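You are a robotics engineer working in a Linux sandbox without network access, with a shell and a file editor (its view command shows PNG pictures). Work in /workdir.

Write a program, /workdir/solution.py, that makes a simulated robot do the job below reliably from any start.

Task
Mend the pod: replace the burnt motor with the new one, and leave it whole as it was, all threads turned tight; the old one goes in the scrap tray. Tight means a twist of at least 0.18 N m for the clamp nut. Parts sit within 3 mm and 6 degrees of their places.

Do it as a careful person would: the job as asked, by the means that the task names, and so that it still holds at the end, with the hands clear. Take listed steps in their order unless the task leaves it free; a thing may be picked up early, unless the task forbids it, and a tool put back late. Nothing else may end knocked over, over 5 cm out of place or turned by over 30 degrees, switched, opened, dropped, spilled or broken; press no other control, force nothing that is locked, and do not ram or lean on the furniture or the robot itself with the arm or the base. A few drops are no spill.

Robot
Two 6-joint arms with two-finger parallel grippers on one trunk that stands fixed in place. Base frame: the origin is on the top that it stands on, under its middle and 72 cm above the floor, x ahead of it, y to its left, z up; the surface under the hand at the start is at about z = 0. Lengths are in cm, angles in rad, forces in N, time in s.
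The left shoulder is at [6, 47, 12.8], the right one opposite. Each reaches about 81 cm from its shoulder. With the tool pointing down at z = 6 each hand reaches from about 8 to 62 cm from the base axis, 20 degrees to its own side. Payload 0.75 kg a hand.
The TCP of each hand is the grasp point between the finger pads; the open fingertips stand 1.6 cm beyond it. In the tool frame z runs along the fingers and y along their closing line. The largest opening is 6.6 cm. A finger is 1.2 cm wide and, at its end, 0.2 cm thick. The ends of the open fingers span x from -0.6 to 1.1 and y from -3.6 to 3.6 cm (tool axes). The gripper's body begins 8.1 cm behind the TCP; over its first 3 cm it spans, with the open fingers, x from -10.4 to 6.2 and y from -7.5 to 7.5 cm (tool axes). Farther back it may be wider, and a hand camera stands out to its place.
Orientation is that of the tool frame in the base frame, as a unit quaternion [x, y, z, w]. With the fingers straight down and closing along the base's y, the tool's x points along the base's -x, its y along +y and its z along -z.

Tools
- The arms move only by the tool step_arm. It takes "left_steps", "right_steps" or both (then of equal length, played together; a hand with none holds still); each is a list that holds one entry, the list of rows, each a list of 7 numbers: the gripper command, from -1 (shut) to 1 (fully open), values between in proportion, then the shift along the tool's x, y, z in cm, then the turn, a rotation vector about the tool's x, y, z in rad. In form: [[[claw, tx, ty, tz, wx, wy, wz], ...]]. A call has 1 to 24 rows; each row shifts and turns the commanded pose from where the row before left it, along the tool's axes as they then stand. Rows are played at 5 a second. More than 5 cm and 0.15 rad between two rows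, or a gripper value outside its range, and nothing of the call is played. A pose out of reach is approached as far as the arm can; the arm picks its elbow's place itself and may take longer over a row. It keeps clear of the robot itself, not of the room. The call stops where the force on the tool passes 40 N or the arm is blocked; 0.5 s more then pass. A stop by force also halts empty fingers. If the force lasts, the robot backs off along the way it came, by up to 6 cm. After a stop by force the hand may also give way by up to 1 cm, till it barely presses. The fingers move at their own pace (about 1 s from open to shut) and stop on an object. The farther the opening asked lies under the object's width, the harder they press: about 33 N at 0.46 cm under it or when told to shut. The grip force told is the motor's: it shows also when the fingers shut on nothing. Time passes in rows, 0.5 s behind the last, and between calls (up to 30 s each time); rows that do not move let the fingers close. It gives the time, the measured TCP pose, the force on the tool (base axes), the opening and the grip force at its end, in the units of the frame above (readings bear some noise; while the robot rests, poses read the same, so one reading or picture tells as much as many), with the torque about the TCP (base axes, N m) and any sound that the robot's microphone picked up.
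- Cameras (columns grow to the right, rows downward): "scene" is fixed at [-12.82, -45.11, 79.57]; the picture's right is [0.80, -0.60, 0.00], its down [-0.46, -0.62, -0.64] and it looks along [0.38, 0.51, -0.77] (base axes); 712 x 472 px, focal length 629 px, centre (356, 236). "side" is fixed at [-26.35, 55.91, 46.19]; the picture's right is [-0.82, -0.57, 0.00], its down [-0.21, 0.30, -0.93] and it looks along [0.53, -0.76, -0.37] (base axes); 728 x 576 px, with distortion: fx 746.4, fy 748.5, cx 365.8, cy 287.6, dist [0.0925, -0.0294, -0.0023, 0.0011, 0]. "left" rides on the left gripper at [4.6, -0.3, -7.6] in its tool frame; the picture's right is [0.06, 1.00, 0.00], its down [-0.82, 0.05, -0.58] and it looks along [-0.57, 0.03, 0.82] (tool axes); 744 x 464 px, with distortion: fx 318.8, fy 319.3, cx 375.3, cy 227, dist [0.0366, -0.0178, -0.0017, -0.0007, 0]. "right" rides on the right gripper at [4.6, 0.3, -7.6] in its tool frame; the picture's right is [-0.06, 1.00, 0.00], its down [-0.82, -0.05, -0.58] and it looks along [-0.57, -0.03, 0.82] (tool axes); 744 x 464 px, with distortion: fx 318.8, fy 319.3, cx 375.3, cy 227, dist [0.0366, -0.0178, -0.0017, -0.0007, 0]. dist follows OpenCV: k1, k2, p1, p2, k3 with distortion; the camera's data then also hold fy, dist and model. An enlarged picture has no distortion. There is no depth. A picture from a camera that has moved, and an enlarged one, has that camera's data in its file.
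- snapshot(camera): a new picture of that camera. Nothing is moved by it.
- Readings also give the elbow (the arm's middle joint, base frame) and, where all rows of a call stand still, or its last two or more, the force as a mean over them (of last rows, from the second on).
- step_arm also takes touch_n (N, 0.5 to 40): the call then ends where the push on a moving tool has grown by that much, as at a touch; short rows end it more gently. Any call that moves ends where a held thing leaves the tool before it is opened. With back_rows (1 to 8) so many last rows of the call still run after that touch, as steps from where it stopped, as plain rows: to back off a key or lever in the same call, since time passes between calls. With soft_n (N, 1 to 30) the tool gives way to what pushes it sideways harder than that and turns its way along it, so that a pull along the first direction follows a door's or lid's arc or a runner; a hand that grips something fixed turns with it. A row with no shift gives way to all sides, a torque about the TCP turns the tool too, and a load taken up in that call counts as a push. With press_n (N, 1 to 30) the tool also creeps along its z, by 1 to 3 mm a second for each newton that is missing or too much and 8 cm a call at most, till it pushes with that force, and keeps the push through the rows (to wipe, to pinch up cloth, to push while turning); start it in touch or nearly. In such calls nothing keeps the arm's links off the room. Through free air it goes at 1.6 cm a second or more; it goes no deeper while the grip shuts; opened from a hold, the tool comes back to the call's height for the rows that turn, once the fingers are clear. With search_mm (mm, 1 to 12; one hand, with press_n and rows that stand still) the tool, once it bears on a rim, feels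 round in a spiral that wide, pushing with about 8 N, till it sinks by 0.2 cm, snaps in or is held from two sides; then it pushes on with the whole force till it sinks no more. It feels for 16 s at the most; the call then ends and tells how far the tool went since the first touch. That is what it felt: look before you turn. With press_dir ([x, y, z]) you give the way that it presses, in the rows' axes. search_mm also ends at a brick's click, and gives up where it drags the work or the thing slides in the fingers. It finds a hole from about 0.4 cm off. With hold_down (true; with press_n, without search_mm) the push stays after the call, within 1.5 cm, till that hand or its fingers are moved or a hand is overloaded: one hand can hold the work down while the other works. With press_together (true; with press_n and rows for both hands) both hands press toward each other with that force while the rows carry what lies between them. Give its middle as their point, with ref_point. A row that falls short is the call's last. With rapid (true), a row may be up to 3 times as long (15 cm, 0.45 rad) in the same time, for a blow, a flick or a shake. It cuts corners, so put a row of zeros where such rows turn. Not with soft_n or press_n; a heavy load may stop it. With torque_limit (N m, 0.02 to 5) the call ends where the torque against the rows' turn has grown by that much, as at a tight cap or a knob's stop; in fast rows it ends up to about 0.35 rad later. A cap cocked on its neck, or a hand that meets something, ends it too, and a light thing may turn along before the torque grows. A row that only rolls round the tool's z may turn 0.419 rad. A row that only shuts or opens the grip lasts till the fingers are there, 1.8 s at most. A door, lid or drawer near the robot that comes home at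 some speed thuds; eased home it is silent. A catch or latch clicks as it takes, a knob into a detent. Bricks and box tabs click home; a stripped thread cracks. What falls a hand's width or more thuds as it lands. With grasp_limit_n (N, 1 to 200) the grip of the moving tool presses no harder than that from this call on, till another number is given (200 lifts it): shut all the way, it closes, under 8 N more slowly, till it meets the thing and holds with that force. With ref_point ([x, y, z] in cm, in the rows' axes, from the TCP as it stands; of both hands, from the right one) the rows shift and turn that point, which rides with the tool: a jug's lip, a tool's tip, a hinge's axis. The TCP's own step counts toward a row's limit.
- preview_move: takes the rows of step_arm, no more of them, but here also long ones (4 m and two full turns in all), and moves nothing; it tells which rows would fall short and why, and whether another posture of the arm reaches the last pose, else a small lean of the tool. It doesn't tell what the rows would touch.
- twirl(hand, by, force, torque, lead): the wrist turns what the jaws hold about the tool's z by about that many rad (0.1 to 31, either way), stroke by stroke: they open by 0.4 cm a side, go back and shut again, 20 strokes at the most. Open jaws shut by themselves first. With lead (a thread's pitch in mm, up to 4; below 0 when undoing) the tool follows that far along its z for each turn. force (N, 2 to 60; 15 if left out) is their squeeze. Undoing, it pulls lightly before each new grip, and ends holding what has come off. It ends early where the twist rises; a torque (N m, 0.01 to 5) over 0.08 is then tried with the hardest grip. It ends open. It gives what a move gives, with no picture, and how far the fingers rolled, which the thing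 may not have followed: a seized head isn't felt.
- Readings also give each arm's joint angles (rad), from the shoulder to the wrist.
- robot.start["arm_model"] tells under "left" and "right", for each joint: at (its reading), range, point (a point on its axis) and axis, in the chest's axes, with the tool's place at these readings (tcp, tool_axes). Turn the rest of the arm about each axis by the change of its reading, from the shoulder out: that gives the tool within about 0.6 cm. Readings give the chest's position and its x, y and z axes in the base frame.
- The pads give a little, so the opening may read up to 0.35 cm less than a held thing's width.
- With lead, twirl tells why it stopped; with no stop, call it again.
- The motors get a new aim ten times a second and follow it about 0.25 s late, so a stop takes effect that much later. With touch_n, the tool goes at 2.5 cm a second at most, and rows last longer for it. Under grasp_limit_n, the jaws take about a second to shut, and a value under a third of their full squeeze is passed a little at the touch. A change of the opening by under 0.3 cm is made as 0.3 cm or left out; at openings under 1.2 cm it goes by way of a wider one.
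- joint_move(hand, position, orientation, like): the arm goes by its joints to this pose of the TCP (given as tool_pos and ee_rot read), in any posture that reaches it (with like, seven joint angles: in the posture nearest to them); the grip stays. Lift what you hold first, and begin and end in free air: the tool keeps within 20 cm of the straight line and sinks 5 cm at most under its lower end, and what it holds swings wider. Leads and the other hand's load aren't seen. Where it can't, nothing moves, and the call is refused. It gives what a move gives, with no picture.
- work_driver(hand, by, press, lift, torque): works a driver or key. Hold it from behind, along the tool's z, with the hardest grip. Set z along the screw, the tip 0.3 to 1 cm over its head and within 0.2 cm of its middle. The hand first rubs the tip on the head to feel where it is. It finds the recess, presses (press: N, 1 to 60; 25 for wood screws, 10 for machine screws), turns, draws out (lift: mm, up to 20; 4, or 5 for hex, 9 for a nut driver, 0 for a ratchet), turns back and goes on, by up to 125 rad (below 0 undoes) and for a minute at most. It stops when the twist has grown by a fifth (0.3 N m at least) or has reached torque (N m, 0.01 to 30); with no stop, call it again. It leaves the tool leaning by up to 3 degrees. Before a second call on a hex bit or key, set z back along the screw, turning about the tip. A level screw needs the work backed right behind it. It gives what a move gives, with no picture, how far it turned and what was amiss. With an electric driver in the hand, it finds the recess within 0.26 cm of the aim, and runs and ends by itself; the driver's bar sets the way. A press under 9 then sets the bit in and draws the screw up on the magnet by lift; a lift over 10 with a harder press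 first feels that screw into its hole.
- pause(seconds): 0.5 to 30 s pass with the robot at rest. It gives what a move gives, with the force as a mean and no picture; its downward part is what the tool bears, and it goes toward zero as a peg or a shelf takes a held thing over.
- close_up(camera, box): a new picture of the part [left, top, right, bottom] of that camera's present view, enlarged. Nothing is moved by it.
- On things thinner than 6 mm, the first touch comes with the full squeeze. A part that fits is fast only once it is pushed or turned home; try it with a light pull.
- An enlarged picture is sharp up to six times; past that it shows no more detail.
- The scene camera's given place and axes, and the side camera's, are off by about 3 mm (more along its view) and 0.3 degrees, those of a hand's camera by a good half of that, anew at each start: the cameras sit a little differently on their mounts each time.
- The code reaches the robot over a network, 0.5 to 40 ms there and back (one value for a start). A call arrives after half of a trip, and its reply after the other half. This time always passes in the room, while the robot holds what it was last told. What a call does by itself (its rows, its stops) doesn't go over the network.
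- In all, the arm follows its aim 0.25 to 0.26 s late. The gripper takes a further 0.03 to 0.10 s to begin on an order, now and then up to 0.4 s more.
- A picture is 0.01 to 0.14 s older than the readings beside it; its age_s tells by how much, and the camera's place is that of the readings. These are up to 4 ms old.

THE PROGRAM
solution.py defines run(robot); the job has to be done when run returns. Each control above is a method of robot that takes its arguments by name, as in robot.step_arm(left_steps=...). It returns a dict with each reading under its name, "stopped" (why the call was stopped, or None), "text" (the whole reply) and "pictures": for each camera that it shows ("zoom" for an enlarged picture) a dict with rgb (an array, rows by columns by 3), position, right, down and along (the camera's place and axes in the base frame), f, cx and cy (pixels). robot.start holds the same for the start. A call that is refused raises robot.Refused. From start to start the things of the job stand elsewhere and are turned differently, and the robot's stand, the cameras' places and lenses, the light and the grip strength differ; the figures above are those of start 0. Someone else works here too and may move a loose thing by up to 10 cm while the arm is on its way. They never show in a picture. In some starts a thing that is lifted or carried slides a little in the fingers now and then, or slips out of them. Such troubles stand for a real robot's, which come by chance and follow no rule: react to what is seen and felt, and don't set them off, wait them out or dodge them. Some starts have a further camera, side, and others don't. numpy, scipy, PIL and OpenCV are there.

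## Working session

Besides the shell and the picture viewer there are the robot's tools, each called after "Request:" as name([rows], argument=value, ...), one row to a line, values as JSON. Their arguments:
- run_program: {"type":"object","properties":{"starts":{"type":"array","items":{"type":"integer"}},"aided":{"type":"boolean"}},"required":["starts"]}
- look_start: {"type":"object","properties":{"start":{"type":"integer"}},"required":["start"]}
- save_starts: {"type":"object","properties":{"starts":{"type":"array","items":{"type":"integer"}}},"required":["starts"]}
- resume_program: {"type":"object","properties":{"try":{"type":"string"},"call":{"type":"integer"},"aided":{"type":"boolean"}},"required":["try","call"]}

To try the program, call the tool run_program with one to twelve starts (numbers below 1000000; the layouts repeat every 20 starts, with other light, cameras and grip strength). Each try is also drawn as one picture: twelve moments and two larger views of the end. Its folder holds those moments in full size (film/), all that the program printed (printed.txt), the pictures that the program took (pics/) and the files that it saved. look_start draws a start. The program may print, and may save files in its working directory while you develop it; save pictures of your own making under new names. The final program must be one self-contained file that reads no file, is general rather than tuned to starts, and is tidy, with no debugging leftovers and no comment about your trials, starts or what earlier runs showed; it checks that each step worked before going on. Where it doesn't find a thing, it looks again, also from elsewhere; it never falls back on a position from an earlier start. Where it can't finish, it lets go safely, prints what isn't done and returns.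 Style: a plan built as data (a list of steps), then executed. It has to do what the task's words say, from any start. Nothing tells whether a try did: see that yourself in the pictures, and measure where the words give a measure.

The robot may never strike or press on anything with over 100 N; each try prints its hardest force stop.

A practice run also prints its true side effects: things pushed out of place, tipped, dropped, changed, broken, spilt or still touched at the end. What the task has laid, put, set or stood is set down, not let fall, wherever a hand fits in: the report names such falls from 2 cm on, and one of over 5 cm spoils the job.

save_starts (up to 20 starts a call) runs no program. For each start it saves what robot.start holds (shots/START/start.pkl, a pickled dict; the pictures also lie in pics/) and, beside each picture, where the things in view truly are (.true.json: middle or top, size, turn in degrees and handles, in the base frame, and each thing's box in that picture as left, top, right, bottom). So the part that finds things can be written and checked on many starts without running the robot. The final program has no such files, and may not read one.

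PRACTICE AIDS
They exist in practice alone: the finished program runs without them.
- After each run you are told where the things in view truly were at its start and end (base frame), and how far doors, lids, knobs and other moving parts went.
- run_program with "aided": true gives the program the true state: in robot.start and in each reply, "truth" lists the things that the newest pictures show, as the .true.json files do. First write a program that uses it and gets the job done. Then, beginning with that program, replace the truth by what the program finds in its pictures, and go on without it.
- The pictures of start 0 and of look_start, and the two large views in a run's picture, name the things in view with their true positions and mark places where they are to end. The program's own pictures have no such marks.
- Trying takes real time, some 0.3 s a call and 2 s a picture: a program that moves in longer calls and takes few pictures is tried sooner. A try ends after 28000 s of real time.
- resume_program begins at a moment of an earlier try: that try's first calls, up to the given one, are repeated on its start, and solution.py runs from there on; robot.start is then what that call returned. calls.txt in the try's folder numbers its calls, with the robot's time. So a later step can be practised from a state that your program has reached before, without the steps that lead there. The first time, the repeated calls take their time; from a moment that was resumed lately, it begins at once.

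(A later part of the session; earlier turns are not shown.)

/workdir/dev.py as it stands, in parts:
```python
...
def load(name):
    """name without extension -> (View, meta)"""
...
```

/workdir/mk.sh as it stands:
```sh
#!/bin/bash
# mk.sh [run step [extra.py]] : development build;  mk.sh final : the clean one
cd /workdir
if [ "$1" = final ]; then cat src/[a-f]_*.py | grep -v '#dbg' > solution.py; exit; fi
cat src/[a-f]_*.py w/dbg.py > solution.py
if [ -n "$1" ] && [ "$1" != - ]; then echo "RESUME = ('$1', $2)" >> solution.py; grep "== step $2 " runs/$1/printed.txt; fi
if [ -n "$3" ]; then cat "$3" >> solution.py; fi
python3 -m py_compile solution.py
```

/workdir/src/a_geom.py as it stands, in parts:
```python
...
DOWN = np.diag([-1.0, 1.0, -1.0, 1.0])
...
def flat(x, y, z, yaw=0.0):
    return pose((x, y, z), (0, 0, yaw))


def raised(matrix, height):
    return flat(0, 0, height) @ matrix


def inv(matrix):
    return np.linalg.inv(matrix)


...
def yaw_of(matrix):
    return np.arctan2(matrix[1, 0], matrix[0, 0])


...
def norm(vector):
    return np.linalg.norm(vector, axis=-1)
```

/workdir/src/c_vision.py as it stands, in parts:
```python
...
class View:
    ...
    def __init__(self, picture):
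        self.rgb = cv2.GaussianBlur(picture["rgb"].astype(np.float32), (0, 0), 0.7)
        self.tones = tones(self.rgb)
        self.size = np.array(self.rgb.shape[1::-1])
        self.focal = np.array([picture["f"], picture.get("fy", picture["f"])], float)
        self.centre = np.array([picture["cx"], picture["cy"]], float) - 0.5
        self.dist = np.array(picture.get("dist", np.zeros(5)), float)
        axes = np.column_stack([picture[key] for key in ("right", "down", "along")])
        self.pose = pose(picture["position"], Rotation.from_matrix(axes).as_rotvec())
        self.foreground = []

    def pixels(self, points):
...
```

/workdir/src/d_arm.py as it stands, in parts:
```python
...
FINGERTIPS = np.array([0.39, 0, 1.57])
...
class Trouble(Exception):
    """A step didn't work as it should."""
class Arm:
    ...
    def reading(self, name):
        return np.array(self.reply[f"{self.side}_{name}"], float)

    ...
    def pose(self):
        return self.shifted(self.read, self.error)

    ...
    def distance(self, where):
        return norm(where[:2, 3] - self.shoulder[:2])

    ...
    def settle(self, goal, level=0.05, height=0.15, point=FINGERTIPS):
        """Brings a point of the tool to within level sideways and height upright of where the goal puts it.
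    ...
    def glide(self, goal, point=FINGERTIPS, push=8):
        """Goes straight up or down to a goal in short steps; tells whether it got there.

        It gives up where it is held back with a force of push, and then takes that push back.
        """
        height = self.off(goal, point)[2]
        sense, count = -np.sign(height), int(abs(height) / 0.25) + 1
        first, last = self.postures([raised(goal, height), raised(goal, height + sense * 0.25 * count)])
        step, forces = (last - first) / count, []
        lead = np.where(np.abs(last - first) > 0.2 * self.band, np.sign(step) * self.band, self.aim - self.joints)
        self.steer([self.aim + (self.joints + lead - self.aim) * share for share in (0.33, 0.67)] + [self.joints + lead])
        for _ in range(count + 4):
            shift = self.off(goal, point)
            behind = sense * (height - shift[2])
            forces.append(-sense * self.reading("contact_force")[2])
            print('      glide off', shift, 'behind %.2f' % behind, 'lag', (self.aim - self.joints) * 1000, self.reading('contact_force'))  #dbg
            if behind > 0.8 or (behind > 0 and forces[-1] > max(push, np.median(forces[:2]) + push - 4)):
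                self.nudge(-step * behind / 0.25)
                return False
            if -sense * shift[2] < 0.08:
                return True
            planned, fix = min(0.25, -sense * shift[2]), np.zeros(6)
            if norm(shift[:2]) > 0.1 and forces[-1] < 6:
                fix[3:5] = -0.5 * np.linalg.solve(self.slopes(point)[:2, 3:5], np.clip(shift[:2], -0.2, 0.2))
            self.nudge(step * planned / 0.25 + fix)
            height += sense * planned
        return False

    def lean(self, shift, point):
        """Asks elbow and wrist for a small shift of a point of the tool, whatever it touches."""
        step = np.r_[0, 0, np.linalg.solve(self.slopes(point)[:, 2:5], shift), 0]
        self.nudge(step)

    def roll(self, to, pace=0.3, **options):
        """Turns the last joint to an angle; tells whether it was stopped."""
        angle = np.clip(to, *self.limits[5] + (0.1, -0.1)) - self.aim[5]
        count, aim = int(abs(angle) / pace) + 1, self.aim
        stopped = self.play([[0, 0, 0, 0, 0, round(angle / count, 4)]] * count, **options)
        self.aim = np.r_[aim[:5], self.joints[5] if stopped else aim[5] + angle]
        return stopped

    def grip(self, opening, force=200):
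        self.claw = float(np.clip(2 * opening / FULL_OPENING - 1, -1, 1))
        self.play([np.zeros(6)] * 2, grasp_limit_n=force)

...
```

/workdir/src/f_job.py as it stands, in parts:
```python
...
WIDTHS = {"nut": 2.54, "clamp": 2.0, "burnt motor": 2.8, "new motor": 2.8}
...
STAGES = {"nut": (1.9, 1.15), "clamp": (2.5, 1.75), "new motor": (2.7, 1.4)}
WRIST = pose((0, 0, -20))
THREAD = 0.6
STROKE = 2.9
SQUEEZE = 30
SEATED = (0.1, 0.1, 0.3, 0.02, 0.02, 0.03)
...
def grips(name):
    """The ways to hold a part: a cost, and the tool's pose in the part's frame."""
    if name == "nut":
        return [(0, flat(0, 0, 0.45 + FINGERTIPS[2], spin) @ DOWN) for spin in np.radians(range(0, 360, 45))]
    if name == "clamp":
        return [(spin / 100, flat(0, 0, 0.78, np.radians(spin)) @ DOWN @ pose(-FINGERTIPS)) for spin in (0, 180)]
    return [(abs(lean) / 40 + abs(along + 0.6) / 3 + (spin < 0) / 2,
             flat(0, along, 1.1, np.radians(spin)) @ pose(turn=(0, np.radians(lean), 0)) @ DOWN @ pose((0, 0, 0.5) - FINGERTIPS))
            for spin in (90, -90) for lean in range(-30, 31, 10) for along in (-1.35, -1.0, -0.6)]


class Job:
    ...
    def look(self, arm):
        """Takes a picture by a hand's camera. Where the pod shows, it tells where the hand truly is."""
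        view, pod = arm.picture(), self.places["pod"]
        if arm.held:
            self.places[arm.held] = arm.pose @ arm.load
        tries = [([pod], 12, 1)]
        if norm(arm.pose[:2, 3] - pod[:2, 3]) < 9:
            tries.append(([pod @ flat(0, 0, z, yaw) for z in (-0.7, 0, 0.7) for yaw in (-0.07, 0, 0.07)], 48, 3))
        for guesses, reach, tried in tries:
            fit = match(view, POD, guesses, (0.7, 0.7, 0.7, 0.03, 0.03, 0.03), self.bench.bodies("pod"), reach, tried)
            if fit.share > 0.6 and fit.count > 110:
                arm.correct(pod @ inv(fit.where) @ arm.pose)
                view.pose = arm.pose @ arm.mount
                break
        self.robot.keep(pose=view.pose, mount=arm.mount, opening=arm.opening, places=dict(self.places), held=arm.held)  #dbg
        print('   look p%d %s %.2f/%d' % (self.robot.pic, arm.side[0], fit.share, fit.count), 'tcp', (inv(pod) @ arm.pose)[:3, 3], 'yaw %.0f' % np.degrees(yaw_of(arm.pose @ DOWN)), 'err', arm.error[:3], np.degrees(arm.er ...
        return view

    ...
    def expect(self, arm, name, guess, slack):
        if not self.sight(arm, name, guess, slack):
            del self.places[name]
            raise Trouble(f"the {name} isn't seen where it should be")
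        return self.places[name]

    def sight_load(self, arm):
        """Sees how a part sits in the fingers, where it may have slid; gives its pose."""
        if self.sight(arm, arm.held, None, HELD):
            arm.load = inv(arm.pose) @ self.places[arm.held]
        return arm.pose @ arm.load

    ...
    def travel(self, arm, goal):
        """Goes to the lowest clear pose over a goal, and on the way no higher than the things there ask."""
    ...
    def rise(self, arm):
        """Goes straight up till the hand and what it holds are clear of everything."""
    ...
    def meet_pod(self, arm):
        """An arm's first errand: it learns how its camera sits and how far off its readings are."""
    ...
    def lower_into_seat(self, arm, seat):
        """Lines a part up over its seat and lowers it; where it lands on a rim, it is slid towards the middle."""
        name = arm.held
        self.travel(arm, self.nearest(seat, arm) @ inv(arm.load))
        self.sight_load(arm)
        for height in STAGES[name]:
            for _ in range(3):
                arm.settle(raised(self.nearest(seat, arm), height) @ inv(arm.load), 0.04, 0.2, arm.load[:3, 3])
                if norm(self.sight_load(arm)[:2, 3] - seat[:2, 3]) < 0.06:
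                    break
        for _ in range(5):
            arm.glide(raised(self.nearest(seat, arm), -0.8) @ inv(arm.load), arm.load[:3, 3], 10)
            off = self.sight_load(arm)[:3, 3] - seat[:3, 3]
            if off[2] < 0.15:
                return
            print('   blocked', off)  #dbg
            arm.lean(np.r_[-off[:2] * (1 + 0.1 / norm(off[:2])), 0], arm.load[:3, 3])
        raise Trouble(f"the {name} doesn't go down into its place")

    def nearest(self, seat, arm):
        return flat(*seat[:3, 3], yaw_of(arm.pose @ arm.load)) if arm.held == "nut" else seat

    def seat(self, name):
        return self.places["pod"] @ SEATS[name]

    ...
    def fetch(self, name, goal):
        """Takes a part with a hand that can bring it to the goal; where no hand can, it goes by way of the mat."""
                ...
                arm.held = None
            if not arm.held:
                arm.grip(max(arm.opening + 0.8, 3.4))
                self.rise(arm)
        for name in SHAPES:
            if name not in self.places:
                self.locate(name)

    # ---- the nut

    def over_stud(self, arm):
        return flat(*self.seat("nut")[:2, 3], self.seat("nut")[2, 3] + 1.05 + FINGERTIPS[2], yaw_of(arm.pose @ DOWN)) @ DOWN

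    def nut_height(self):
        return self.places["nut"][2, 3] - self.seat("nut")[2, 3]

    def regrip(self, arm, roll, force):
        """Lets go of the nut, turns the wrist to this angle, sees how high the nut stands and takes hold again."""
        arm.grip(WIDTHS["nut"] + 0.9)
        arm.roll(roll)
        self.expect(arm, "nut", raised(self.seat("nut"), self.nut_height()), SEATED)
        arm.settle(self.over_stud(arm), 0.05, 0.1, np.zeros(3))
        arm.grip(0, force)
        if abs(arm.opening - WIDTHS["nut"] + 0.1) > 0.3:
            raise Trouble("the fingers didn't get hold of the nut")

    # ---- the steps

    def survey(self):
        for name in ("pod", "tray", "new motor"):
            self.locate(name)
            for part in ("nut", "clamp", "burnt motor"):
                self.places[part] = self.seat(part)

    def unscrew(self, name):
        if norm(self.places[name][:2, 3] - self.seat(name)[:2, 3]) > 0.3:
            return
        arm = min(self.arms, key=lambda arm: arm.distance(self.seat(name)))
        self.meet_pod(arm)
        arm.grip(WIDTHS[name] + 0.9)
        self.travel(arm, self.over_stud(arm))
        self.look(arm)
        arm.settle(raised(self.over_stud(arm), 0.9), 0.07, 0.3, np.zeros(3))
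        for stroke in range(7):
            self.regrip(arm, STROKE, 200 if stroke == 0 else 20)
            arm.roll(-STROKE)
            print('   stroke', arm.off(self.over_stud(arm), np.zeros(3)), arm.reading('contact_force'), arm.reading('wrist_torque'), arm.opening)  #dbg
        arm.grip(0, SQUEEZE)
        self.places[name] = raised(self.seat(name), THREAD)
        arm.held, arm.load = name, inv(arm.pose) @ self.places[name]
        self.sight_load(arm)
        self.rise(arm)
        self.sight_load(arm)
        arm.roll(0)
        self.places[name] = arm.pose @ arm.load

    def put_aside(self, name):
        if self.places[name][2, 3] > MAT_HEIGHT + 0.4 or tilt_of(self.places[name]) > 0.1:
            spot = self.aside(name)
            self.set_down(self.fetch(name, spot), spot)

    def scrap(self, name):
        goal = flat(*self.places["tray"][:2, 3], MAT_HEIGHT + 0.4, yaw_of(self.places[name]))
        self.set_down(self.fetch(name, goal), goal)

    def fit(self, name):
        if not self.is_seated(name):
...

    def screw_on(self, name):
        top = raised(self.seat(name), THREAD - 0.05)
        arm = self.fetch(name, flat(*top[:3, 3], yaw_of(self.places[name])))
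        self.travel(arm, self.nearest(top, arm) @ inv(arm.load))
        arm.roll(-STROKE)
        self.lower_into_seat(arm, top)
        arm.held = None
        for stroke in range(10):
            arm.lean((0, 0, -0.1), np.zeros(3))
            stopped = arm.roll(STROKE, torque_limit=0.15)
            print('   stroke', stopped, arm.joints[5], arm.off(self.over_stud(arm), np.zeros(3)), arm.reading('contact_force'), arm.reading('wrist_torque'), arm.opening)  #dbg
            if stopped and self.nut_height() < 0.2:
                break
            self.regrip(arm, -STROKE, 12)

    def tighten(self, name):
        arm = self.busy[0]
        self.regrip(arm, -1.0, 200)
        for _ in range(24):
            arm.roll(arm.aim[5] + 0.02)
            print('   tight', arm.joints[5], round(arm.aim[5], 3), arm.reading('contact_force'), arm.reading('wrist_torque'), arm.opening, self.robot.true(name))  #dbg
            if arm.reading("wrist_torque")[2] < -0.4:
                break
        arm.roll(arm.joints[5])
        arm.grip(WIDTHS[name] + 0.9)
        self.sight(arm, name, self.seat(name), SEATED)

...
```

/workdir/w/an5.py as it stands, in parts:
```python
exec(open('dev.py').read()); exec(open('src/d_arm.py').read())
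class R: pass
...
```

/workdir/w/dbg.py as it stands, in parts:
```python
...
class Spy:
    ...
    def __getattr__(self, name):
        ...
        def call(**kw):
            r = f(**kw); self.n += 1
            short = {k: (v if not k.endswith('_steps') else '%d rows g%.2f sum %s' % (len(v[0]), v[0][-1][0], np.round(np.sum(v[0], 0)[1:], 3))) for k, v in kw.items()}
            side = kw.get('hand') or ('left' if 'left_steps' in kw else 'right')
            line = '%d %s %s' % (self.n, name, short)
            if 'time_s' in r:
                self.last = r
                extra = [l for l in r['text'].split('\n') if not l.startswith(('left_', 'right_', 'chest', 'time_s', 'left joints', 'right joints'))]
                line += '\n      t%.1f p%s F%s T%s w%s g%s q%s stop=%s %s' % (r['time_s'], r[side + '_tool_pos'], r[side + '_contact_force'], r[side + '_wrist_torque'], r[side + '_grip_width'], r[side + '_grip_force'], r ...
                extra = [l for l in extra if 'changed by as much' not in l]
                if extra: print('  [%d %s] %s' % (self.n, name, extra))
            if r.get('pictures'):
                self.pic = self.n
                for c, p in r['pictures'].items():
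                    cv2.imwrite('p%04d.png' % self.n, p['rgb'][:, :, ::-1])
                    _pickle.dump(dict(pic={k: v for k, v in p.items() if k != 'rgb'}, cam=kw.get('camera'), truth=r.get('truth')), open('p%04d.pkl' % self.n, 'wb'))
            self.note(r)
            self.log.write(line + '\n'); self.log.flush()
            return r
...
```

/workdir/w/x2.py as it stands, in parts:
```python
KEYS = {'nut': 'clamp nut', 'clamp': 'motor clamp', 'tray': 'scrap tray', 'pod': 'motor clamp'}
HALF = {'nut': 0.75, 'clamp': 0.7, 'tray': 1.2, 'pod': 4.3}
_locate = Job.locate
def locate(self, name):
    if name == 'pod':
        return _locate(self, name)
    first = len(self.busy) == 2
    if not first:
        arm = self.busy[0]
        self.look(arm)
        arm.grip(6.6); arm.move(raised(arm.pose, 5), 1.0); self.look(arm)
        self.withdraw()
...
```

```bash
cd /workdir && sed -i "s/extra = \[l for l in extra if 'changed by as much' not in l\]/extra = [l for l in extra if 'changed by as much' not in l and 'stops so far' not in l]/" w/dbg.py && cat > w/log.sh <<'E'
#!/bin/bash
# log.sh run from_step to_step : compact log
f=$(ls -d /workdir/runs/$1* | head -1)/printed.txt
awk -v a=$2 -v b=$3 '/^== step/{on=($3>=a && $3<=b)} on' $f | grep -v -e 'glide off' -e 'stops so far' -e 'travel off' -e ' rise ' -e settled | sed -e 's/  */ /g' -e 's/\[ /[/g' -e 's/ \]/]/g' -e 's/ err .*\] w / w /' -e 's/moved .* in pod/pod/' | cut -c1-${4:-170}
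E
chmod +x w/log.sh; w/log.sh 021_start0 5 7 | head -90
```

```text
== step 5 fit the new motor (call 200, 270 s, real 149 s)
 take new motor right
 look p206 r 0.81/91 tcp [-2.57 -17.88 6.65] yaw 180 w 3.58
 sight new motor 0.67/78 pod [-3.33 -18.59 0.08] [0.52 -0.23 89.04] | true [-3.8 -18.5 1.1] yaw 90.0 tilt 0
 look p214 r 0.80/64 tcp [-2.22 -18.61 5.07] yaw 179 w 3.58
 sight new motor 0.76/92 pod [-3.35 -18.63 0.05] [0.63 -0.13 89.01] | true [-3.8 -18.5 1.1] yaw 90.0 tilt 0
 look p232 r 0.94/175 tcp [-0.15 -2.05 7.35] yaw 90 w 2.69
 sight new motor 0.70/95 pod [-0.19 -0.94 5.04] [-4.41 1.63 0.28] | true [-0.1 -0.8 6.2] yaw 0.0 tilt 7
 look p238 r 0.88/165 tcp [0. -1.96 6.39] yaw 90 w 2.69
 sight new motor 0.69/91 pod [0.06 -0.73 4.] [-3.65 0.28 -0.65] | true [0.1 -0.7 5.1] yaw 0.0 tilt 6
 look p249 r 0.95/180 tcp [-0.01 -2. 6.42] yaw 91 w 2.69
 sight new motor 0.69/91 pod [0.06 -0.59 4.14] [0.76 -0.49 -0.13] | true [0.1 -0.6 5.3] yaw 0.0 tilt 1
 look p254 r 0.97/180 tcp [-0.02 -2.08 6.4] yaw 91 w 2.69
 sight new motor 0.71/93 pod [0.04 -0.65 4.12] [0.95 -0.39 -0.05] | true [0.1 -0.7 5.3] yaw 0.0 tilt 1
 look p259 r 0.97/194 tcp [-0.03 -1.97 5.02] yaw 91 w 2.69
 sight new motor 0.69/91 pod [0. -0.59 2.72] [-0.1 0.26 0.39] | true [0.1 -0.6 3.8] yaw 1.0 tilt 2
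 look p268 r 0.87/211 tcp [0.06 -1.95 4.1] yaw 92 w 2.69
 sight new motor 0.66/87 pod [0.11 -0.58 1.77] [-1.16 -0.27 0.61] | true [0.1 -0.6 2.9] yaw 1.0 tilt 3
 blocked [0.11 0.02 0.37]
 look p275 r 0.78/194 tcp [-0.01 -1.94 3.74] yaw 92 w 2.69
 sight new motor 0.62/70 pod [0.04 -0.61 1.46] [-0.69 -0.32 0.55] | true [0.1 -0.6 2.5] yaw 1.0 tilt 2
 look p277 r 0.79/227 tcp [0.05 -1.98 3.74] yaw 92 w 3.58
 sight new motor 0.60/67 pod [-0. -0.6 1.43] [1.15 0.04 0.61] | true [0.1 -0.6 2.5] yaw 1.0 tilt 0
== step 6 fit the clamp (call 277, 358 s, real 194 s)
 take clamp right
 look p287 r 0.00/0 tcp [10.39 -10.06 4.7] yaw -0 w 2.82
 sight clamp 0.89/133 pod [10.22 -10.1 -0.03] [-0.21 -0.74 -1.49] | true [10. -10. 0.7] yaw -1.0 tilt 0
 look p290 r 0.00/0 tcp [10.55 -10.1 4.59] yaw -2 w 2.82
 sight clamp 0.91/138 pod [10.23 -10.12 -0.06] [-0.2 -0.78 -1.52] | true [10. -10. 0.7] yaw -1.0 tilt 0
 look p305 r 0.89/270 tcp [0.53 -0.19 8.5] yaw -0 w 1.89
 sight clamp 0.91/134 pod [-0.01 -0.21 6.24] [-1.15 0.9 0.39] | true [0. -0.2 7.] yaw 0.0 tilt 1
 look p311 r 0.92/273 tcp [0.45 -0.06 8.49] yaw -1 w 1.89
 sight clamp 0.88/132 pod [-0.03 -0.05 6.19] [-0.6 -0.94 -0.25] | true [0. 0. 6.9] yaw 0.0 tilt 1
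 look p314 r 0.91/278 tcp [0.57 -0.08 7.51] yaw -1 w 1.89
 sight clamp 0.84/125 pod [0.06 -0.05 5.23] [-0.18 -0.07 -0.29] | true [0.1 -0.1 6.] yaw 0.0 tilt 1
 look p317 r 0.92/276 tcp [0.49 -0.07 7.47] yaw -1 w 1.89
 sight clamp 0.83/125 pod [-0.03 -0.04 5.19] [-0.12 0.12 -0.38] | true [0. 0. 5.9] yaw 0.0 tilt 1
 look p325 r 0.89/255 tcp [0.5 0.02 6.42] yaw -0 w 1.89
 sight clamp 0.81/113 pod [-0.02 0.07 4.13] [0.64 -0.33 0.05] | true [0. 0.1 4.9] yaw 0.0 tilt 1
 blocked [-0.02 0.1 0.53]
 look p332 r 0.89/255 tcp [0.53 0.02 6.4] yaw -0 w 1.89
 sight clamp 0.82/115 pod [0.02 0.08 4.1] [1.27 -0.75 0.28] | true [0. 0.1 4.9] yaw 0.0 tilt 2
 blocked [0.02 0.11 0.5]
 look p339 r 0.88/265 tcp [0.58 -0.02 5.84] yaw -0 w 1.89
 sight clamp 0.84/107 pod [0.08 0.01 3.57] [0.7 -0.36 0.22] | true [0.1 0. 4.3] yaw 0.0 tilt 1
 look p341 r 0.88/267 tcp [0.61 -0.05 5.85] yaw -0 w 2.78
 sight clamp 0.90/137 pod [0.02 0. 3.59] [-0.02 -0.05 0.21] | true [0.1 0. 4.3] yaw 0.0 tilt 0
== step 7 screw the clamp nut on (call 341, 425 s, real 234 s)
 take nut right
 look p348 r 0.00/0 tcp [11.03 -3.66 5.09] yaw 10 w 3.39
 sight nut 0.90/64 pod [11.05 -3.77 0.01] [0.85 0.01 -170.6] | true [11.1 -3.6 0.8] yaw -8.0 tilt 0
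 look p352 r 0.00/0 tcp [11.01 -3.75 4.63] yaw 9 w 3.39
 sight nut 0.84/61 pod [11.04 -3.76 -0.01] [0.67 -0.29 -172.32] | true [11.1 -3.6 0.8] yaw -8.0 tilt 0
 look p371 r 0.73/255 tcp [2.66 -0.27 7.69] yaw -129 w 2.46
 sight nut 0.75/44 pod [2.69 -0.33 5.64] [-1.34 -1.44 50.45] | true [2.7 -0.3 6.4] yaw 218.0 tilt 2
 look p381 r 0.79/259 tcp [2.83 0.06 8.6] yaw -129 w 2.46
 sight nut 0.61/36 pod [2.75 0.02 6.51] [1.23 0.25 51.15] | true [2.8 0.1 7.4] yaw 218.0 tilt 1
 look p387 r 0.79/251 tcp [2.86 0.07 7.99] yaw -129 w 2.46
 sight nut 0.62/36 pod [2.78 -0.02 5.9] [0.04 0.24 51.44] | true [2.9 0.1 6.7] yaw 218.0 tilt 0
 look p396 r 0.77/239 tcp [2.83 0.06 6.81] yaw -130 w 2.46
 sight nut 0.78/51 pod [2.75 -0.05 4.7] [-0.67 1.08 51.47] | true [2.8 0. 5.5] yaw 218.0 tilt 0
 stroke False 2.897 [0. 0.08 -0.21] [-1. -1.2 3.2] [0.08 0.13 0.03] 2.46
 look p401 r 0.44/149 tcp [0.24 1.31 7.19] yaw -128 w 3.23
 sight nut 0.03/1 pod [2.81 0.01 4.65] [-0.01 0.01 0.01] | true [3.4 -0.2 5.7] yaw 199.0 tilt 7
Trouble: screw the clamp nut on: the nut isn't seen where it should be
 look p404 r 0.19/61 tcp [2.01 0.51 9.04] yaw -129 w 4.0
 look p407 r 0.77/327 tcp [2.28 0.1 13.61] yaw -130 w 6.59
 LOCATE nut true [2.8 0.1 5.4] yaw 202.0 tilt 0 p412
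 take nut right
 look p416 r 0.89/216 tcp [3.21 0.15 9.56] yaw 21 w 3.3
 sight nut 0.87/52 pod [2.78 0. 4.72] [0.36 -0.09 -157.53] | true [2.8 0.1 5.4] yaw 202.0 tilt 0
 look p420 r 0.95/234 tcp [2.81 -0.02 9.56] yaw 23 w 3.3
 sight nut 0.83/49 pod [2.79 0.02 4.7] [0.41 -0.08 -160.25] | true [2.8 0.1 5.4] yaw 202.0 tilt 0
Trouble: screw the clamp nut on: the right hand is held down
 look p452 r 0.09/31 tcp [2.82 0.09 8.71] yaw -130 w 2.46
 sight nut 0.59/37 pod [2.95 0.25 6.53] [3.96 -8.91 49.83] | true [2.8 0.2 7.4] yaw 60.0 tilt 12
 look p460 r 0.07/22 tcp [2.92 0.14 8.92] yaw -130 w 2.46
 sight nut 0.60/34 pod [2.87 0.1 6.67] [3.2 -6.92 50.13] | true [2.8 0.1 7.6] yaw 62.0 tilt 10
 look p465 r 0.09/23 tcp [3.06 0.27 8.82] yaw -130 w 2.46
 sight nut 0.67/38 pod [2.82 0.08 6.58] [3.05 -3.26 50.47] | true [2.9 0.1 7.6] yaw 63.0 tilt 5
 look p474 r 0.06/15 tcp [3.15 0.38 8.76] yaw -131 w 2.46
 sight nut 0.72/42 pod [2.89 0.05 6.56] [0.62 -2.32 50.45] | true [2.9 0.2 7.6] yaw 63.0 tilt 3
 look p477 r 0.08/24 tcp [3.15 0.43 8.06] yaw -130 w 2.46
 sight nut 0.76/41 pod [2.86 0.08 5.9] [0.16 -0.94 50.99] | true [2.9 0.2 6.9] yaw 64.0 tilt 1
 look p488 r 0.06/14 tcp [3.14 0.41 8.24] yaw -130 w 2.46
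 sight nut 0.73/40 pod [2.89 0.09 6.08] [0.44 -2.56 51.13] | true [2.9 0.2 7.1] yaw 64.0 tilt 3
 look p494 r 0.10/25 tcp [3.15 0.37 7.9] yaw -130 w 2.46
 sight nut 0.74/39 pod [2.82 0.01 5.76] [0.67 -1.25 50.64] | true [2.9 0.1 6.8] yaw 64.0 tilt 2
 look p501 r 0.10/26 tcp [3.16 0.36 7.58] yaw -130 w 2.46
 sight nut 0.77/41 pod [2.83 -0. 5.46] [-0.26 -0.23 50.98] | true [2.8 0.1 6.5] yaw 64.0 tilt 0
```

```bash
cd /workdir && w/log.sh 021_start2 0 6 | grep -v ' look ' | head -80;  w/log.sh 021_start2 7 7 | head -50
```

```text
== step 0 find the pod, the tray and the new motor (call 0, 0 s, real 0 s)
 spot pod 0.80/117 [23.93 -0.43 2.01] -0.2541561994134752
 LOCATE tray true [-0.5 19.5 1.2] yaw 0.0 tilt 0 p3
 LOCATE new motor true [-3.8 -18.5 1.1] yaw 90.0 tilt 0 p5
== step 1 unscrew the clamp nut (call 5, 0 s, real 4 s)
 mount right [-0.05 0.02 -0.06 -0. 0. 0.] 0.88 108
 sight nut 0.68/44 pod [2.78 -0.02 4.14] [-0.11 -0.07 -0.02] | true [2.8 0. 4.9] yaw 0.0 tilt 0
 stroke [-0.01 0. -0.05] [-1.9 -1.1 1.4] [0.1 -0.06 -0.03] 2.45
 sight nut 0.74/48 pod [2.78 -0.06 4.19] [-0.06 -0.07 -0.05] | true [2.8 0. 5.] yaw -27.0 tilt 0
 stroke [0.01 0.06 0.04] [0.1 0.6 6.5] [-0.1 0.08 -0.05] 2.47
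 sight nut 0.62/41 pod [2.79 0. 4.38] [-0.13 -0.01 0.09] | true [2.8 0. 5.1] yaw -56.0 tilt 0
 stroke [0.01 -0. 0.03] [-0.9 -0.2 0.] [0.17 -0.06 -0.02] 2.52
 sight nut 0.69/44 pod [2.79 -0. 4.44] [-0.14 0.01 -0.05] | true [2.8 0. 5.2] yaw -85.0 tilt 0
 stroke [-0. 0. 0.06] [-0.5 1.4 6.5] [-0.11 0.05 -0.03] 2.47
 sight nut 0.70/44 pod [2.79 0.01 4.56] [-0.19 -0.03 0.03] | true [2.8 0. 5.3] yaw 246.0 tilt 0
 stroke [0.01 0.01 0.07] [1.9 3.4 7.7] [-0.13 0.04 -0.05] 2.47
 sight nut 0.75/47 pod [2.78 0.01 4.67] [-0.17 0.06 0.04] | true [2.8 0. 5.4] yaw 218.0 tilt 0
 stroke [0.03 0.03 0.04] [-1.8 -1.4 2.3] [0.07 0.03 0.01] 2.52
 sight nut 0.74/46 pod [2.79 0. 4.74] [-0.17 -0.09 0.06] | true [2.8 0. 5.5] yaw 190.0 tilt 0
 stroke [-0.01 -0.02 -0.04] [-0.1 -0.1 6.7] [-0.04 0.02 -0.01] 2.47
 sight nut 0.74/52 pod [2.78 -0.01 4.73] [-1.27 0.7 -1.22] | true [2.9 0.1 5.6] yaw 160.0 tilt 0
 sight nut 0.72/43 pod [2.74 -0.01 6.45] [-2.71 -0.19 -1.95] | true [2.8 0.1 7.3] yaw 160.0 tilt 1
== step 2 put the clamp nut aside (call 89, 138 s, real 79 s)
 sight nut 0.93/77 pod [10.58 -3.76 1.08] [0.82 -1.17 -166.27] | true [10.6 -3.8 2.] yaw -5.0 tilt 2
 sight nut 0.84/74 pod [10.69 -3.82 -0.09] [0.86 0.86 -169.46] | true [10.8 -3.8 0.8] yaw -4.0 tilt 0
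== step 3 take the clamp off (call 101, 150 s, real 87 s)
 take clamp right
 sight clamp 0.97/115 pod [0.01 -0. 3.6] [-0.08 -0.18 0.05] | true [0. 0. 4.3] yaw 0.0 tilt 0
 sight clamp 0.96/119 pod [0.01 -0. 3.58] [0.01 -0.17 0.2] | true [0. 0. 4.3] yaw 0.0 tilt 0
 sight clamp 0.87/126 pod [10.12 -9.93 1.25] [0.41 0.29 0.22] | true [10.1 -9.9 2.] yaw 0.0 tilt 1
 sight clamp 0.86/150 pod [10.14 -9.93 -0.06] [-0.21 -0.4 0.09] | true [10.1 -9.9 0.7] yaw 0.0 tilt 0
== step 4 lay the burnt motor in the scrap tray (call 161, 216 s, real 119 s)
 take burnt motor left
 mount left [0.05 -0.04 0.07 0. -0. -0.] 0.65 77
 sight burnt motor 0.54/116 pod [-0.45 18.65 2.3] [-0.7 -0.98 0.49] | true [-0.4 18.8 3.3] yaw 0.0 tilt 1
 sight burnt motor 0.61/139 pod [-0.89 18.85 0.48] [0.21 0.18 -0.21] | true [-0.8 18.9 1.5] yaw 0.0 tilt 0
== step 5 fit the new motor (call 210, 278 s, real 151 s)
 take new motor right
 sight new motor 0.72/84 pod [-3.63 -18.63 -0.08] [0.96 0.3 89.77] | true [-3.8 -18.5 1.1] yaw 90.0 tilt 0
 sight new motor 0.75/89 pod [-3.65 -18.65 -0.06] [0.84 0.7 89.71] | true [-3.8 -18.5 1.1] yaw 90.0 tilt 0
 sight new motor 0.59/80 pod [-0.22 -0.73 5.17] [0.51 -1.34 -0.05] | true [-0.2 -0.6 6.3] yaw 0.0 tilt 1
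 sight new motor 0.64/88 pod [-0.02 -0.58 4.05] [-1.3 0.7 0.08] | true [0.1 -0.4 5.2] yaw 0.0 tilt 3
 sight new motor 0.61/83 pod [0.06 -0.55 2.82] [0.2 -0.55 -0.08] | true [0.1 -0.5 3.9] yaw 0.0 tilt 1
 sight new motor 0.62/85 pod [-0.02 -0.65 2.86] [-0.07 -0.47 -0.18] | true [0. -0.6 4.] yaw 0.0 tilt 2
 sight new motor 0.57/78 pod [0.14 -0.53 1.86] [0.36 -0.52 0.01] | true [0.2 -0.5 3.] yaw 0.0 tilt 1
 blocked [0.14 0.07 0.46]
 sight new motor 0.62/84 pod [0.16 -0.55 1.73] [-1.76 -2.33 -0.31] | true [0.1 -0.5 2.8] yaw 0.0 tilt 4
 blocked [0.16 0.05 0.33]
 sight new motor 0.64/85 pod [0.16 -0.57 1.68] [-2.43 -3.05 -0.34] | true [0.1 -0.5 2.8] yaw 0.0 tilt 4
 blocked [0.16 0.03 0.28]
 sight new motor 0.61/78 pod [0.15 -0.59 1.59] [-3.87 -3.94 0.1] | true [0.1 -0.5 2.7] yaw 0.0 tilt 6
 blocked [0.15 0. 0.19]
 sight new motor 0.49/59 pod [0.19 -0.6 1.47] [1.06 -10.1 0.43] | true [0.1 -0.5 2.5] yaw 0.0 tilt 2
 sight new motor 0.54/65 pod [0.01 -0.61 1.44] [0.9 0.09 0.27] | true [0.1 -0.5 2.5] yaw 0.0 tilt 0
== step 6 fit the clamp (call 301, 384 s, real 209 s)
 take clamp right
 sight clamp 0.91/132 pod [10.26 -9.85 -0.15] [-0.12 -0.84 -0.2] | true [10.1 -9.9 0.7] yaw 0.0 tilt 0
 sight clamp 0.90/138 pod [10.18 -9.81 -0.11] [-0.28 -1.07 0.28] | true [10.1 -9.9 0.7] yaw 0.0 tilt 0
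 sight clamp 0.84/122 pod [0.13 -0.41 6.22] [-0.62 0.56 -0.23] | true [0.2 -0.3 6.9] yaw 0.0 tilt 1
 sight clamp 0.86/126 pod [-0.03 -0.18 5.96] [-1.21 0.5 0.24] | true [0. -0.1 6.7] yaw 0.0 tilt 1
 sight clamp 0.89/129 pod [-0.03 -0.06 6.18] [-1.12 -0.08 0.4] | true [0. 0. 6.9] yaw 0.0 tilt 1
 sight clamp 0.88/127 pod [0.04 -0.02 5.32] [0.02 -0.15 0.02] | true [0.1 0.1 6.1] yaw 0.0 tilt 1
 sight clamp 0.86/115 pod [0.08 0.07 4.13] [0.13 -0.37 0.37] | true [0.1 0.1 4.9] yaw 0.0 tilt 1
 blocked [0.08 0.1 0.53]
 sight clamp 0.95/109 pod [0.03 0.01 3.59] [0.22 0.03 0.25] | true [0.1 0.1 4.3] yaw 0.0 tilt 0
 sight clamp 0.85/123 pod [0.05 -0.04 3.57] [0.04 -0.13 -0.15] | true [0.1 0. 4.3] yaw 0.0 tilt 0
== step 7 screw the clamp nut on (call 378, 466 s, real 253 s)
 take nut right
 look p384 r 0.00/0 tcp [10.77 -3.55 5.06] yaw 10 w 3.38
 sight nut 0.94/65 pod [10.86 -3.81 -0.02] [0.86 0.17 -171.77] | true [10.8 -3.8 0.8] yaw -5.0 tilt 0
 look p388 r 0.00/0 tcp [10.85 -3.78 4.64] yaw 7 w 3.38
 sight nut 0.96/69 pod [10.76 -3.79 -0.01] [1.1 0.1 -171.72] | true [10.8 -3.8 0.8] yaw -5.0 tilt 0
 look p410 r 0.75/280 tcp [3.05 -0.02 8.55] yaw -128 w 2.45
 sight nut 0.61/38 pod [3.02 -0.06 6.47] [-0.04 0.28 53.24] | true [3.1 0.1 7.3] yaw 220.0 tilt 0
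 look p416 r 0.76/282 tcp [2.83 -0.04 8.81] yaw -128 w 2.45
 sight nut 0.67/40 pod [2.79 -0.03 6.75] [1.28 0.36 53.93] | true [2.9 0.1 7.6] yaw 220.0 tilt 1
 look p421 r 0.77/281 tcp [2.83 0.06 7.84] yaw -128 w 2.45
 sight nut 0.63/38 pod [2.83 -0. 5.76] [-1.52 0.04 53.94] | true [2.9 0.2 6.6] yaw 220.0 tilt 1
 look p429 r 0.78/275 tcp [2.82 0.05 6.79] yaw -128 w 2.47
 sight nut 0.79/50 pod [2.78 -0.08 4.73] [-1.4 0.24 53.95] | true [2.9 0.1 5.5] yaw 220.0 tilt 0
 stroke False 2.892 [-0.03 0.05 -0.2] [-1.1 -4.7 1.1] [0.02 0.13 0.05] 2.47
 look p434 r 0.66/230 tcp [-0.43 1.39 6.93] yaw -126 w 3.26
 sight nut 0.68/27 pod [2.78 0.02 4.75] [-0.09 -0.09 -0.13] | true [3.1 0. 5.5] yaw 198.0 tilt 3
Trouble: screw the clamp nut on: the right hand met something
 take nut right
 look p447 r 0.81/275 tcp [3.22 -0.07 10.13] yaw -135 w 3.31
 sight nut 0.76/39 pod [2.81 0.03 4.73] [-0.54 -0.15 -0.53] | true [2.8 0. 5.4] yaw 181.0 tilt 0
 look p452 r 0.77/285 tcp [2.85 0.05 9.53] yaw -136 w 3.31
 sight nut 0.68/36 pod [2.81 0.03 4.71] [-0.36 -0.04 -0.13] | true [2.8 0. 5.4] yaw 181.0 tilt 0
Trouble: screw the clamp nut on: the right hand is held down
 look p482 r 0.67/223 tcp [2.83 0.04 6.71] yaw -126 w 2.5
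 sight nut 0.72/46 pod [2.75 -0.08 4.58] [-1.51 0.77 7.74] | true [2.8 -0.2 6.8] yaw 189.0 tilt 4
 look p494 r 0.26/70 tcp [2.89 0.04 8.96] yaw -126 w 2.5
 sight nut 0.63/37 pod [2.84 0.01 6.82] [0.85 -0.32 7.4] | true [2.9 -0.1 9.1] yaw 190.0 tilt 6
 look p506 r 0.53/188 tcp [2.86 0.15 8.21] yaw -126 w 2.5
 sight nut 0.64/36 pod [2.82 0.08 6.06] [-0.01 -0.42 7.52] | true [2.9 0. 8.3] yaw 190.0 tilt 5
 look p516 r 0.63/207 tcp [2.84 0.03 6.7] yaw -127 w 2.5
 sight nut 0.74/46 pod [2.74 -0.07 4.56] [-1.06 1.11 6.74] | true [2.9 -0.1 8.1] yaw 190.0 tilt 4
 look p519 r 0.53/184 tcp [2.9 0.06 8.09] yaw -126 w 2.5
 sight nut 0.64/36 pod [2.83 0.02 5.96] [0.25 0.31 6.45] | true [3. -0.1 9.5] yaw 190.0 tilt 6
 look p531 r 0.68/201 tcp [2.84 0.03 6.7] yaw -127 w 2.5
 sight nut 0.75/47 pod [2.75 -0.06 4.58] [-1.09 1.23 5.99] | true [2.9 -0.1 7.4] yaw 190.0 tilt 6
 stroke False 2.892 [0.12 -0.01 -0.54] [0.4 -1.1 -4.8] [-0.14 0.01 0.06] 2.47
 look p536 r 0.13/39 tcp [2.82 0.09 6.32] yaw -127 w 3.48
 sight nut 0.06/4 pod [2.8 0.04 4.33] [-0.02 -0.06 0.] | true [2.3 -0.1 6.4] yaw -78.0 tilt 0
Trouble: screw the clamp nut on: the nut isn't seen where it should be
 look p540 r 0.13/44 tcp [3.04 0.2 8.77] yaw -126 w 4.27
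 look p543 r 0.21/82 tcp [3.01 0.18 14.93] yaw -126 w 6.58
 LOCATE nut true [2.3 -0.1 6.4] yaw -78.0 tilt 0 p548
 take nut right
 look p552 r 0.12/15 tcp [2.58 -1.06 10.15] yaw 11 w 3.38
 sight nut 0.14/6 pod [2.37 0.32 5.66] [-0.02 -0.01 -77.38] | true [2.3 -0.1 6.4] yaw -78.0 tilt 0
Trouble: screw the clamp nut on: the nut isn't seen where it should be
Not done: screw the clamp nut on
```

```bash
cd /workdir && grep -A1 -E '^(39[5-9]|40[0-1]) ' runs/021_start0/calls.log | cut -c1-420 | grep -v '^--'; grep -A1 -E '^(43[0-4]) ' runs/021_start2/calls.log | cut -c1-220 | grep -v '^--'
```

```text
395 step_arm {'right_steps': '3 rows g-1.00 sum [ 0.    0.01 -0.31  0.    0.    0.  ]'}
      t482.9 p[26.62, -5.58, 8.76] F[-0.5, -0.1, 8.0] T[-0.07, 0.12, 0.0] w2.46 g32.7 q[1.119, 0.436, 0.0, 1.431, -0.026, 1.3, -2.894] stop=None []
396 snapshot {'camera': 'right'}
397 step_arm {'right_steps': '2 rows g-1.00 sum [ 0.   0.   0.1  0.   0.  -0. ]'}
      t484.1 p[26.62, -5.58, 8.76] F[0.7, 0.3, 10.1] T[-0.18, 0.15, -0.01] w2.46 g32.9 q[1.119, 0.436, 0.0, 1.431, -0.026, 1.3, -2.894] stop=None []
398 step_arm {'right_steps': '20 rows g-1.00 sum [0.  0.  0.  0.  0.  5.8]', 'torque_limit': 0.15}
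      t488.8 p[26.59, -5.56, 8.56] F[-1.0, -1.2, 3.2] T[0.08, 0.13, 0.03] w2.46 g33.0 q[1.122, 0.436, 0.0, 1.436, -0.03, 1.292, 2.897] stop=None []
399 step_arm {'right_steps': '2 rows g0.04 sum [0. 0. 0. 0. 0. 0.]', 'grasp_limit_n': 200}
      t489.9 p[26.72, -5.59, 8.53] F[-1.4, -1.2, 3.2] T[0.07, 0.05, 0.02] w3.46 g0.0 q[1.121, 0.438, 0.0, 1.436, -0.031, 1.292, 2.902] stop=None []
400 step_arm {'right_steps': '20 rows g0.04 sum [ 0.   0.   0.   0.   0.  -5.8]'}
      t494.4 p[24.02, -4.34, 9.14] F[-14.1, 3.8, 9.9] T[-0.02, -0.05, -0.05] w3.23 g0.0 q[1.166, 0.426, 0.0, 1.435, 0.014, 1.293, -2.889] stop=None []
401 snapshot {'camera': 'right'}
402 step_arm {'right_steps': '2 rows g0.22 sum [0. 0. 0. 0. 0. 0.]', 'grasp_limit_n': 200}
430 step_arm {'right_steps': '2 rows g-1.00 sum [ 0.   0.   0.1  0.   0.  -0. ]'}
      t524.6 p[26.62, -0.73, 8.83] F[1.9, -0.4, 11.6] T[-0.15, 0.17, 0.05] w2.47 g32.6 q[1.162, 0.564, 0.0, 1.215, -0.028, 1.351, -2.89] stop=None []
431 step_arm {'right_steps': '20 rows g-1.00 sum [0.   0.   0.   0.   0.   5.79]', 'torque_limit': 0.15}
      t529.1 p[26.57, -0.73, 8.66] F[-1.1, -4.7, 1.1] T[0.02, 0.13, 0.05] w2.47 g33.0 q[1.162, 0.562, 0.0, 1.223, -0.026, 1.34, 2.892] stop=None []
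432 step_arm {'right_steps': '2 rows g0.04 sum [0. 0. 0. 0. 0. 0.]', 'grasp_limit_n': 200}
      t531.1 p[26.59, -0.72, 8.64] F[2.2, 3.2, 3.1] T[-0.14, 0.09, -0.02] w3.46 g0.6 q[1.162, 0.562, 0.0, 1.225, -0.026, 1.339, 2.897] stop=None []
433 step_arm {'right_steps': '20 rows g0.04 sum [ 0.   0.   0.   0.   0.  -5.8]'}
      t535.6 p[23.73, 0.49, 9.19] F[-14.0, 1.6, 6.2] T[-0.05, 0.05, -0.12] w3.26 g0.1 q[1.208, 0.555, 0.0, 1.216, 0.014, 1.349, -2.885] stop=None []
434 snapshot {'camera': 'right'}
435 step_arm {'right_steps': '20 rows g0.04 sum [ 0.17  0.5  -0.9   0.07 -0.04 -0.02]'}
```

```bash
cd /workdir && python3 - <<'E'
s=open('src/d_arm.py').read()
s=s.replace("if norm(shift[:2]) > 0.1 and forces[-1] < 6:","if norm(shift[:2]) > 0.06 and forces[-1] < 6:")
open('src/d_arm.py','w').write(s)
s=open('src/c_vision.py').read()
s=s.replace("        self.foreground = []\n","        self.foreground, self.anchored = [], False\n")
open('src/c_vision.py','w').write(s)

s=open('src/f_job.py').read()
s=s.replace("flat(0, 0, 0.45 + FINGERTIPS[2], spin)","flat(0, 0, 0.75 + FINGERTIPS[2], spin)")
s=s.replace('''                view.pose = arm.pose @ arm.mount
                break''','''                view.pose, view.anchored = arm.pose @ arm.mount, True
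                break''')
s=s.replace('''        for _ in range(5):
            arm.glide(raised(self.nearest(seat, arm), -0.8) @ inv(arm.load), arm.load[:3, 3], 10)
            off = self.sight_load(arm)[:3, 3] - seat[:3, 3]
            if off[2] < 0.15:
                return
            print('   blocked', off)  #dbg
            arm.lean(np.r_[-off[:2] * (1 + 0.1 / norm(off[:2])), 0], arm.load[:3, 3])
        raise Trouble(f"the {name} doesn't go down into its place")
''','''        for attempt in range(5):
            arm.glide(raised(self.nearest(seat, arm), -0.8) @ inv(arm.load), arm.load[:3, 3], 9)
            off = self.sight_load(arm)[:3, 3] - seat[:3, 3]
            if off[2] < (0.5 if name == "new motor" and attempt > 1 else 0.15):
                return
            print('   blocked', off)  #dbg
            beyond = pose(np.r_[-0.3 * off[:2], off[2] + 0.2]) @ self.nearest(seat, arm)
            arm.settle(beyond @ inv(arm.load), 0.04, 0.15, arm.load[:3, 3])
        raise Trouble(f"the {name} doesn't go down into its place")
''')
s=s.replace('"""Lines a part up over its seat and lowers it; where it lands on a rim, it is slid towards the middle."""','"""Lines a part up over its seat and lowers it; where it lands on a rim, it is lined up anew."""')
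a=s.index('    # ---- the nut'); b=s.index('    # ---- the steps')
s=s[:a]+'''    # ---- the nut

    def nut_height(self):
        return self.places["nut"][2, 3] - self.seat("nut")[2, 3]

    def nut_on_stud(self):
        return norm(self.places["nut"][:2, 3] - self.seat("nut")[:2, 3]) < 0.3 and self.nut_height() < THREAD + 0.3

    def over_stud(self, arm):
        """The tool's pose for turning the nut: the fingertips have to pass over the clamp's hump."""
        height = max(1.12, self.nut_height() + 0.85) + FINGERTIPS[2]
        return raised(flat(*self.seat("nut")[:3, 3], yaw_of(arm.pose @ DOWN)), height) @ DOWN

    def go_to_stud(self):
        arm = min(self.arms, key=lambda arm: arm.distance(self.seat("nut")))
        if norm(arm.off(self.over_stud(arm), TCP)) > 0.6:
            self.meet_pod(arm)
            arm.grip(WIDTHS["nut"] + 0.9)
            self.travel(arm, self.over_stud(arm))
            self.look(arm)
            arm.settle(raised(self.over_stud(arm), 0.9), 0.07, 0.3, TCP)
        return arm

    def regrip(self, arm, roll, force):
        """Lets go of the nut, turns the wrist to this angle, sees how high the nut stands and takes hold again."""
        arm.held = None
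        arm.grip(WIDTHS["nut"] + 0.9)
        if arm.off(self.over_stud(arm), TCP)[2] < -0.12:
            arm.settle(self.over_stud(arm), 0.1, 0.1, TCP)
        if arm.roll(roll, torque_limit=0.15):
            raise Trouble("the open fingers met something by the nut")
        self.expect(arm, "nut", raised(self.seat("nut"), self.nut_height()), SEATED)
        arm.settle(self.over_stud(arm), 0.05, 0.1, TCP)
        arm.grip(0, force)
        if abs(arm.opening - WIDTHS["nut"] + 0.1) > 0.3:
            raise Trouble("the fingers didn't get hold of the nut")

    def lifts_off(self, arm):
        """Lifts the nut by a few millimetres; tells whether it comes without the pod, which only stands in its blocks."""
        start, error = arm.pose, arm.error
        arm.grip(0, SQUEEZE)
        self.places["nut"] = raised(self.seat("nut"), THREAD)
        arm.held, arm.load = "nut", inv(start) @ self.places["nut"]
        arm.glide(raised(start, 0.55), TCP, 7)
        if self.look(arm).anchored and self.sight_load(arm)[2, 3] > self.seat("nut")[2, 3] + THREAD + 0.25:
            return True
        arm.error, arm.held, self.places["nut"] = error, None, raised(self.seat("nut"), THREAD)
        arm.glide(start, TCP)
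        return False

'''+s[b:]
a=s.index('    def unscrew(self, name):'); b=s.index('    def put_aside(')
s=s[:a]+'''    def unscrew(self, name):
        if not self.nut_on_stud():
            return
        arm, high = self.go_to_stud(), 0
        for stroke in range(14):
            self.regrip(arm, STROKE, 200 if self.nut_height() < 0.15 else 20)
            high += self.nut_height() > THREAD - 0.17
            if arm.roll(-STROKE, torque_limit=0.9):
                raise Trouble("the nut doesn't turn")
            print('   stroke', arm.off(self.over_stud(arm), np.zeros(3)), arm.reading('contact_force'), arm.reading('wrist_torque'), arm.opening)  #dbg
            if high >= 2 and self.lifts_off(arm):
                self.rise(arm)
                arm.roll(0)
                self.sight_load(arm)
                return
        raise Trouble("the nut doesn't come off")

'''+s[b:]
a=s.index('    def screw_on(self, name):'); b=s.index('    def tighten(')
s=s[:a]+'''    def screw_on(self, name):
        if not self.nut_on_stud():
            top = raised(self.seat(name), THREAD - 0.05)
            arm = self.fetch(name, flat(*top[:3, 3], yaw_of(self.places[name])))
            self.travel(arm, self.nearest(top, arm) @ inv(arm.load))
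            arm.roll(-STROKE)
            self.lower_into_seat(arm, top)
            arm.roll(STROKE, torque_limit=0.15)
        arm = self.go_to_stud()
        for stroke in range(10):
            self.regrip(arm, -STROKE, 12)
            stopped = arm.roll(STROKE, torque_limit=0.12)
            print('   stroke', stopped, arm.joints[5], arm.off(self.over_stud(arm), np.zeros(3)), arm.reading('contact_force'), arm.reading('wrist_torque'), arm.opening)  #dbg
            if stopped and self.nut_height() < 0.2:
                return
        raise Trouble("the nut doesn't run down")

'''+s[b:]
s=s.replace('WRIST = pose((0, 0, -20))','TCP = np.zeros(3)\nWRIST = pose((0, 0, -20))')
open('src/f_job.py','w').write(s)
E
./mk.sh - 0 w/x2.py
```

```text
(no output)
```

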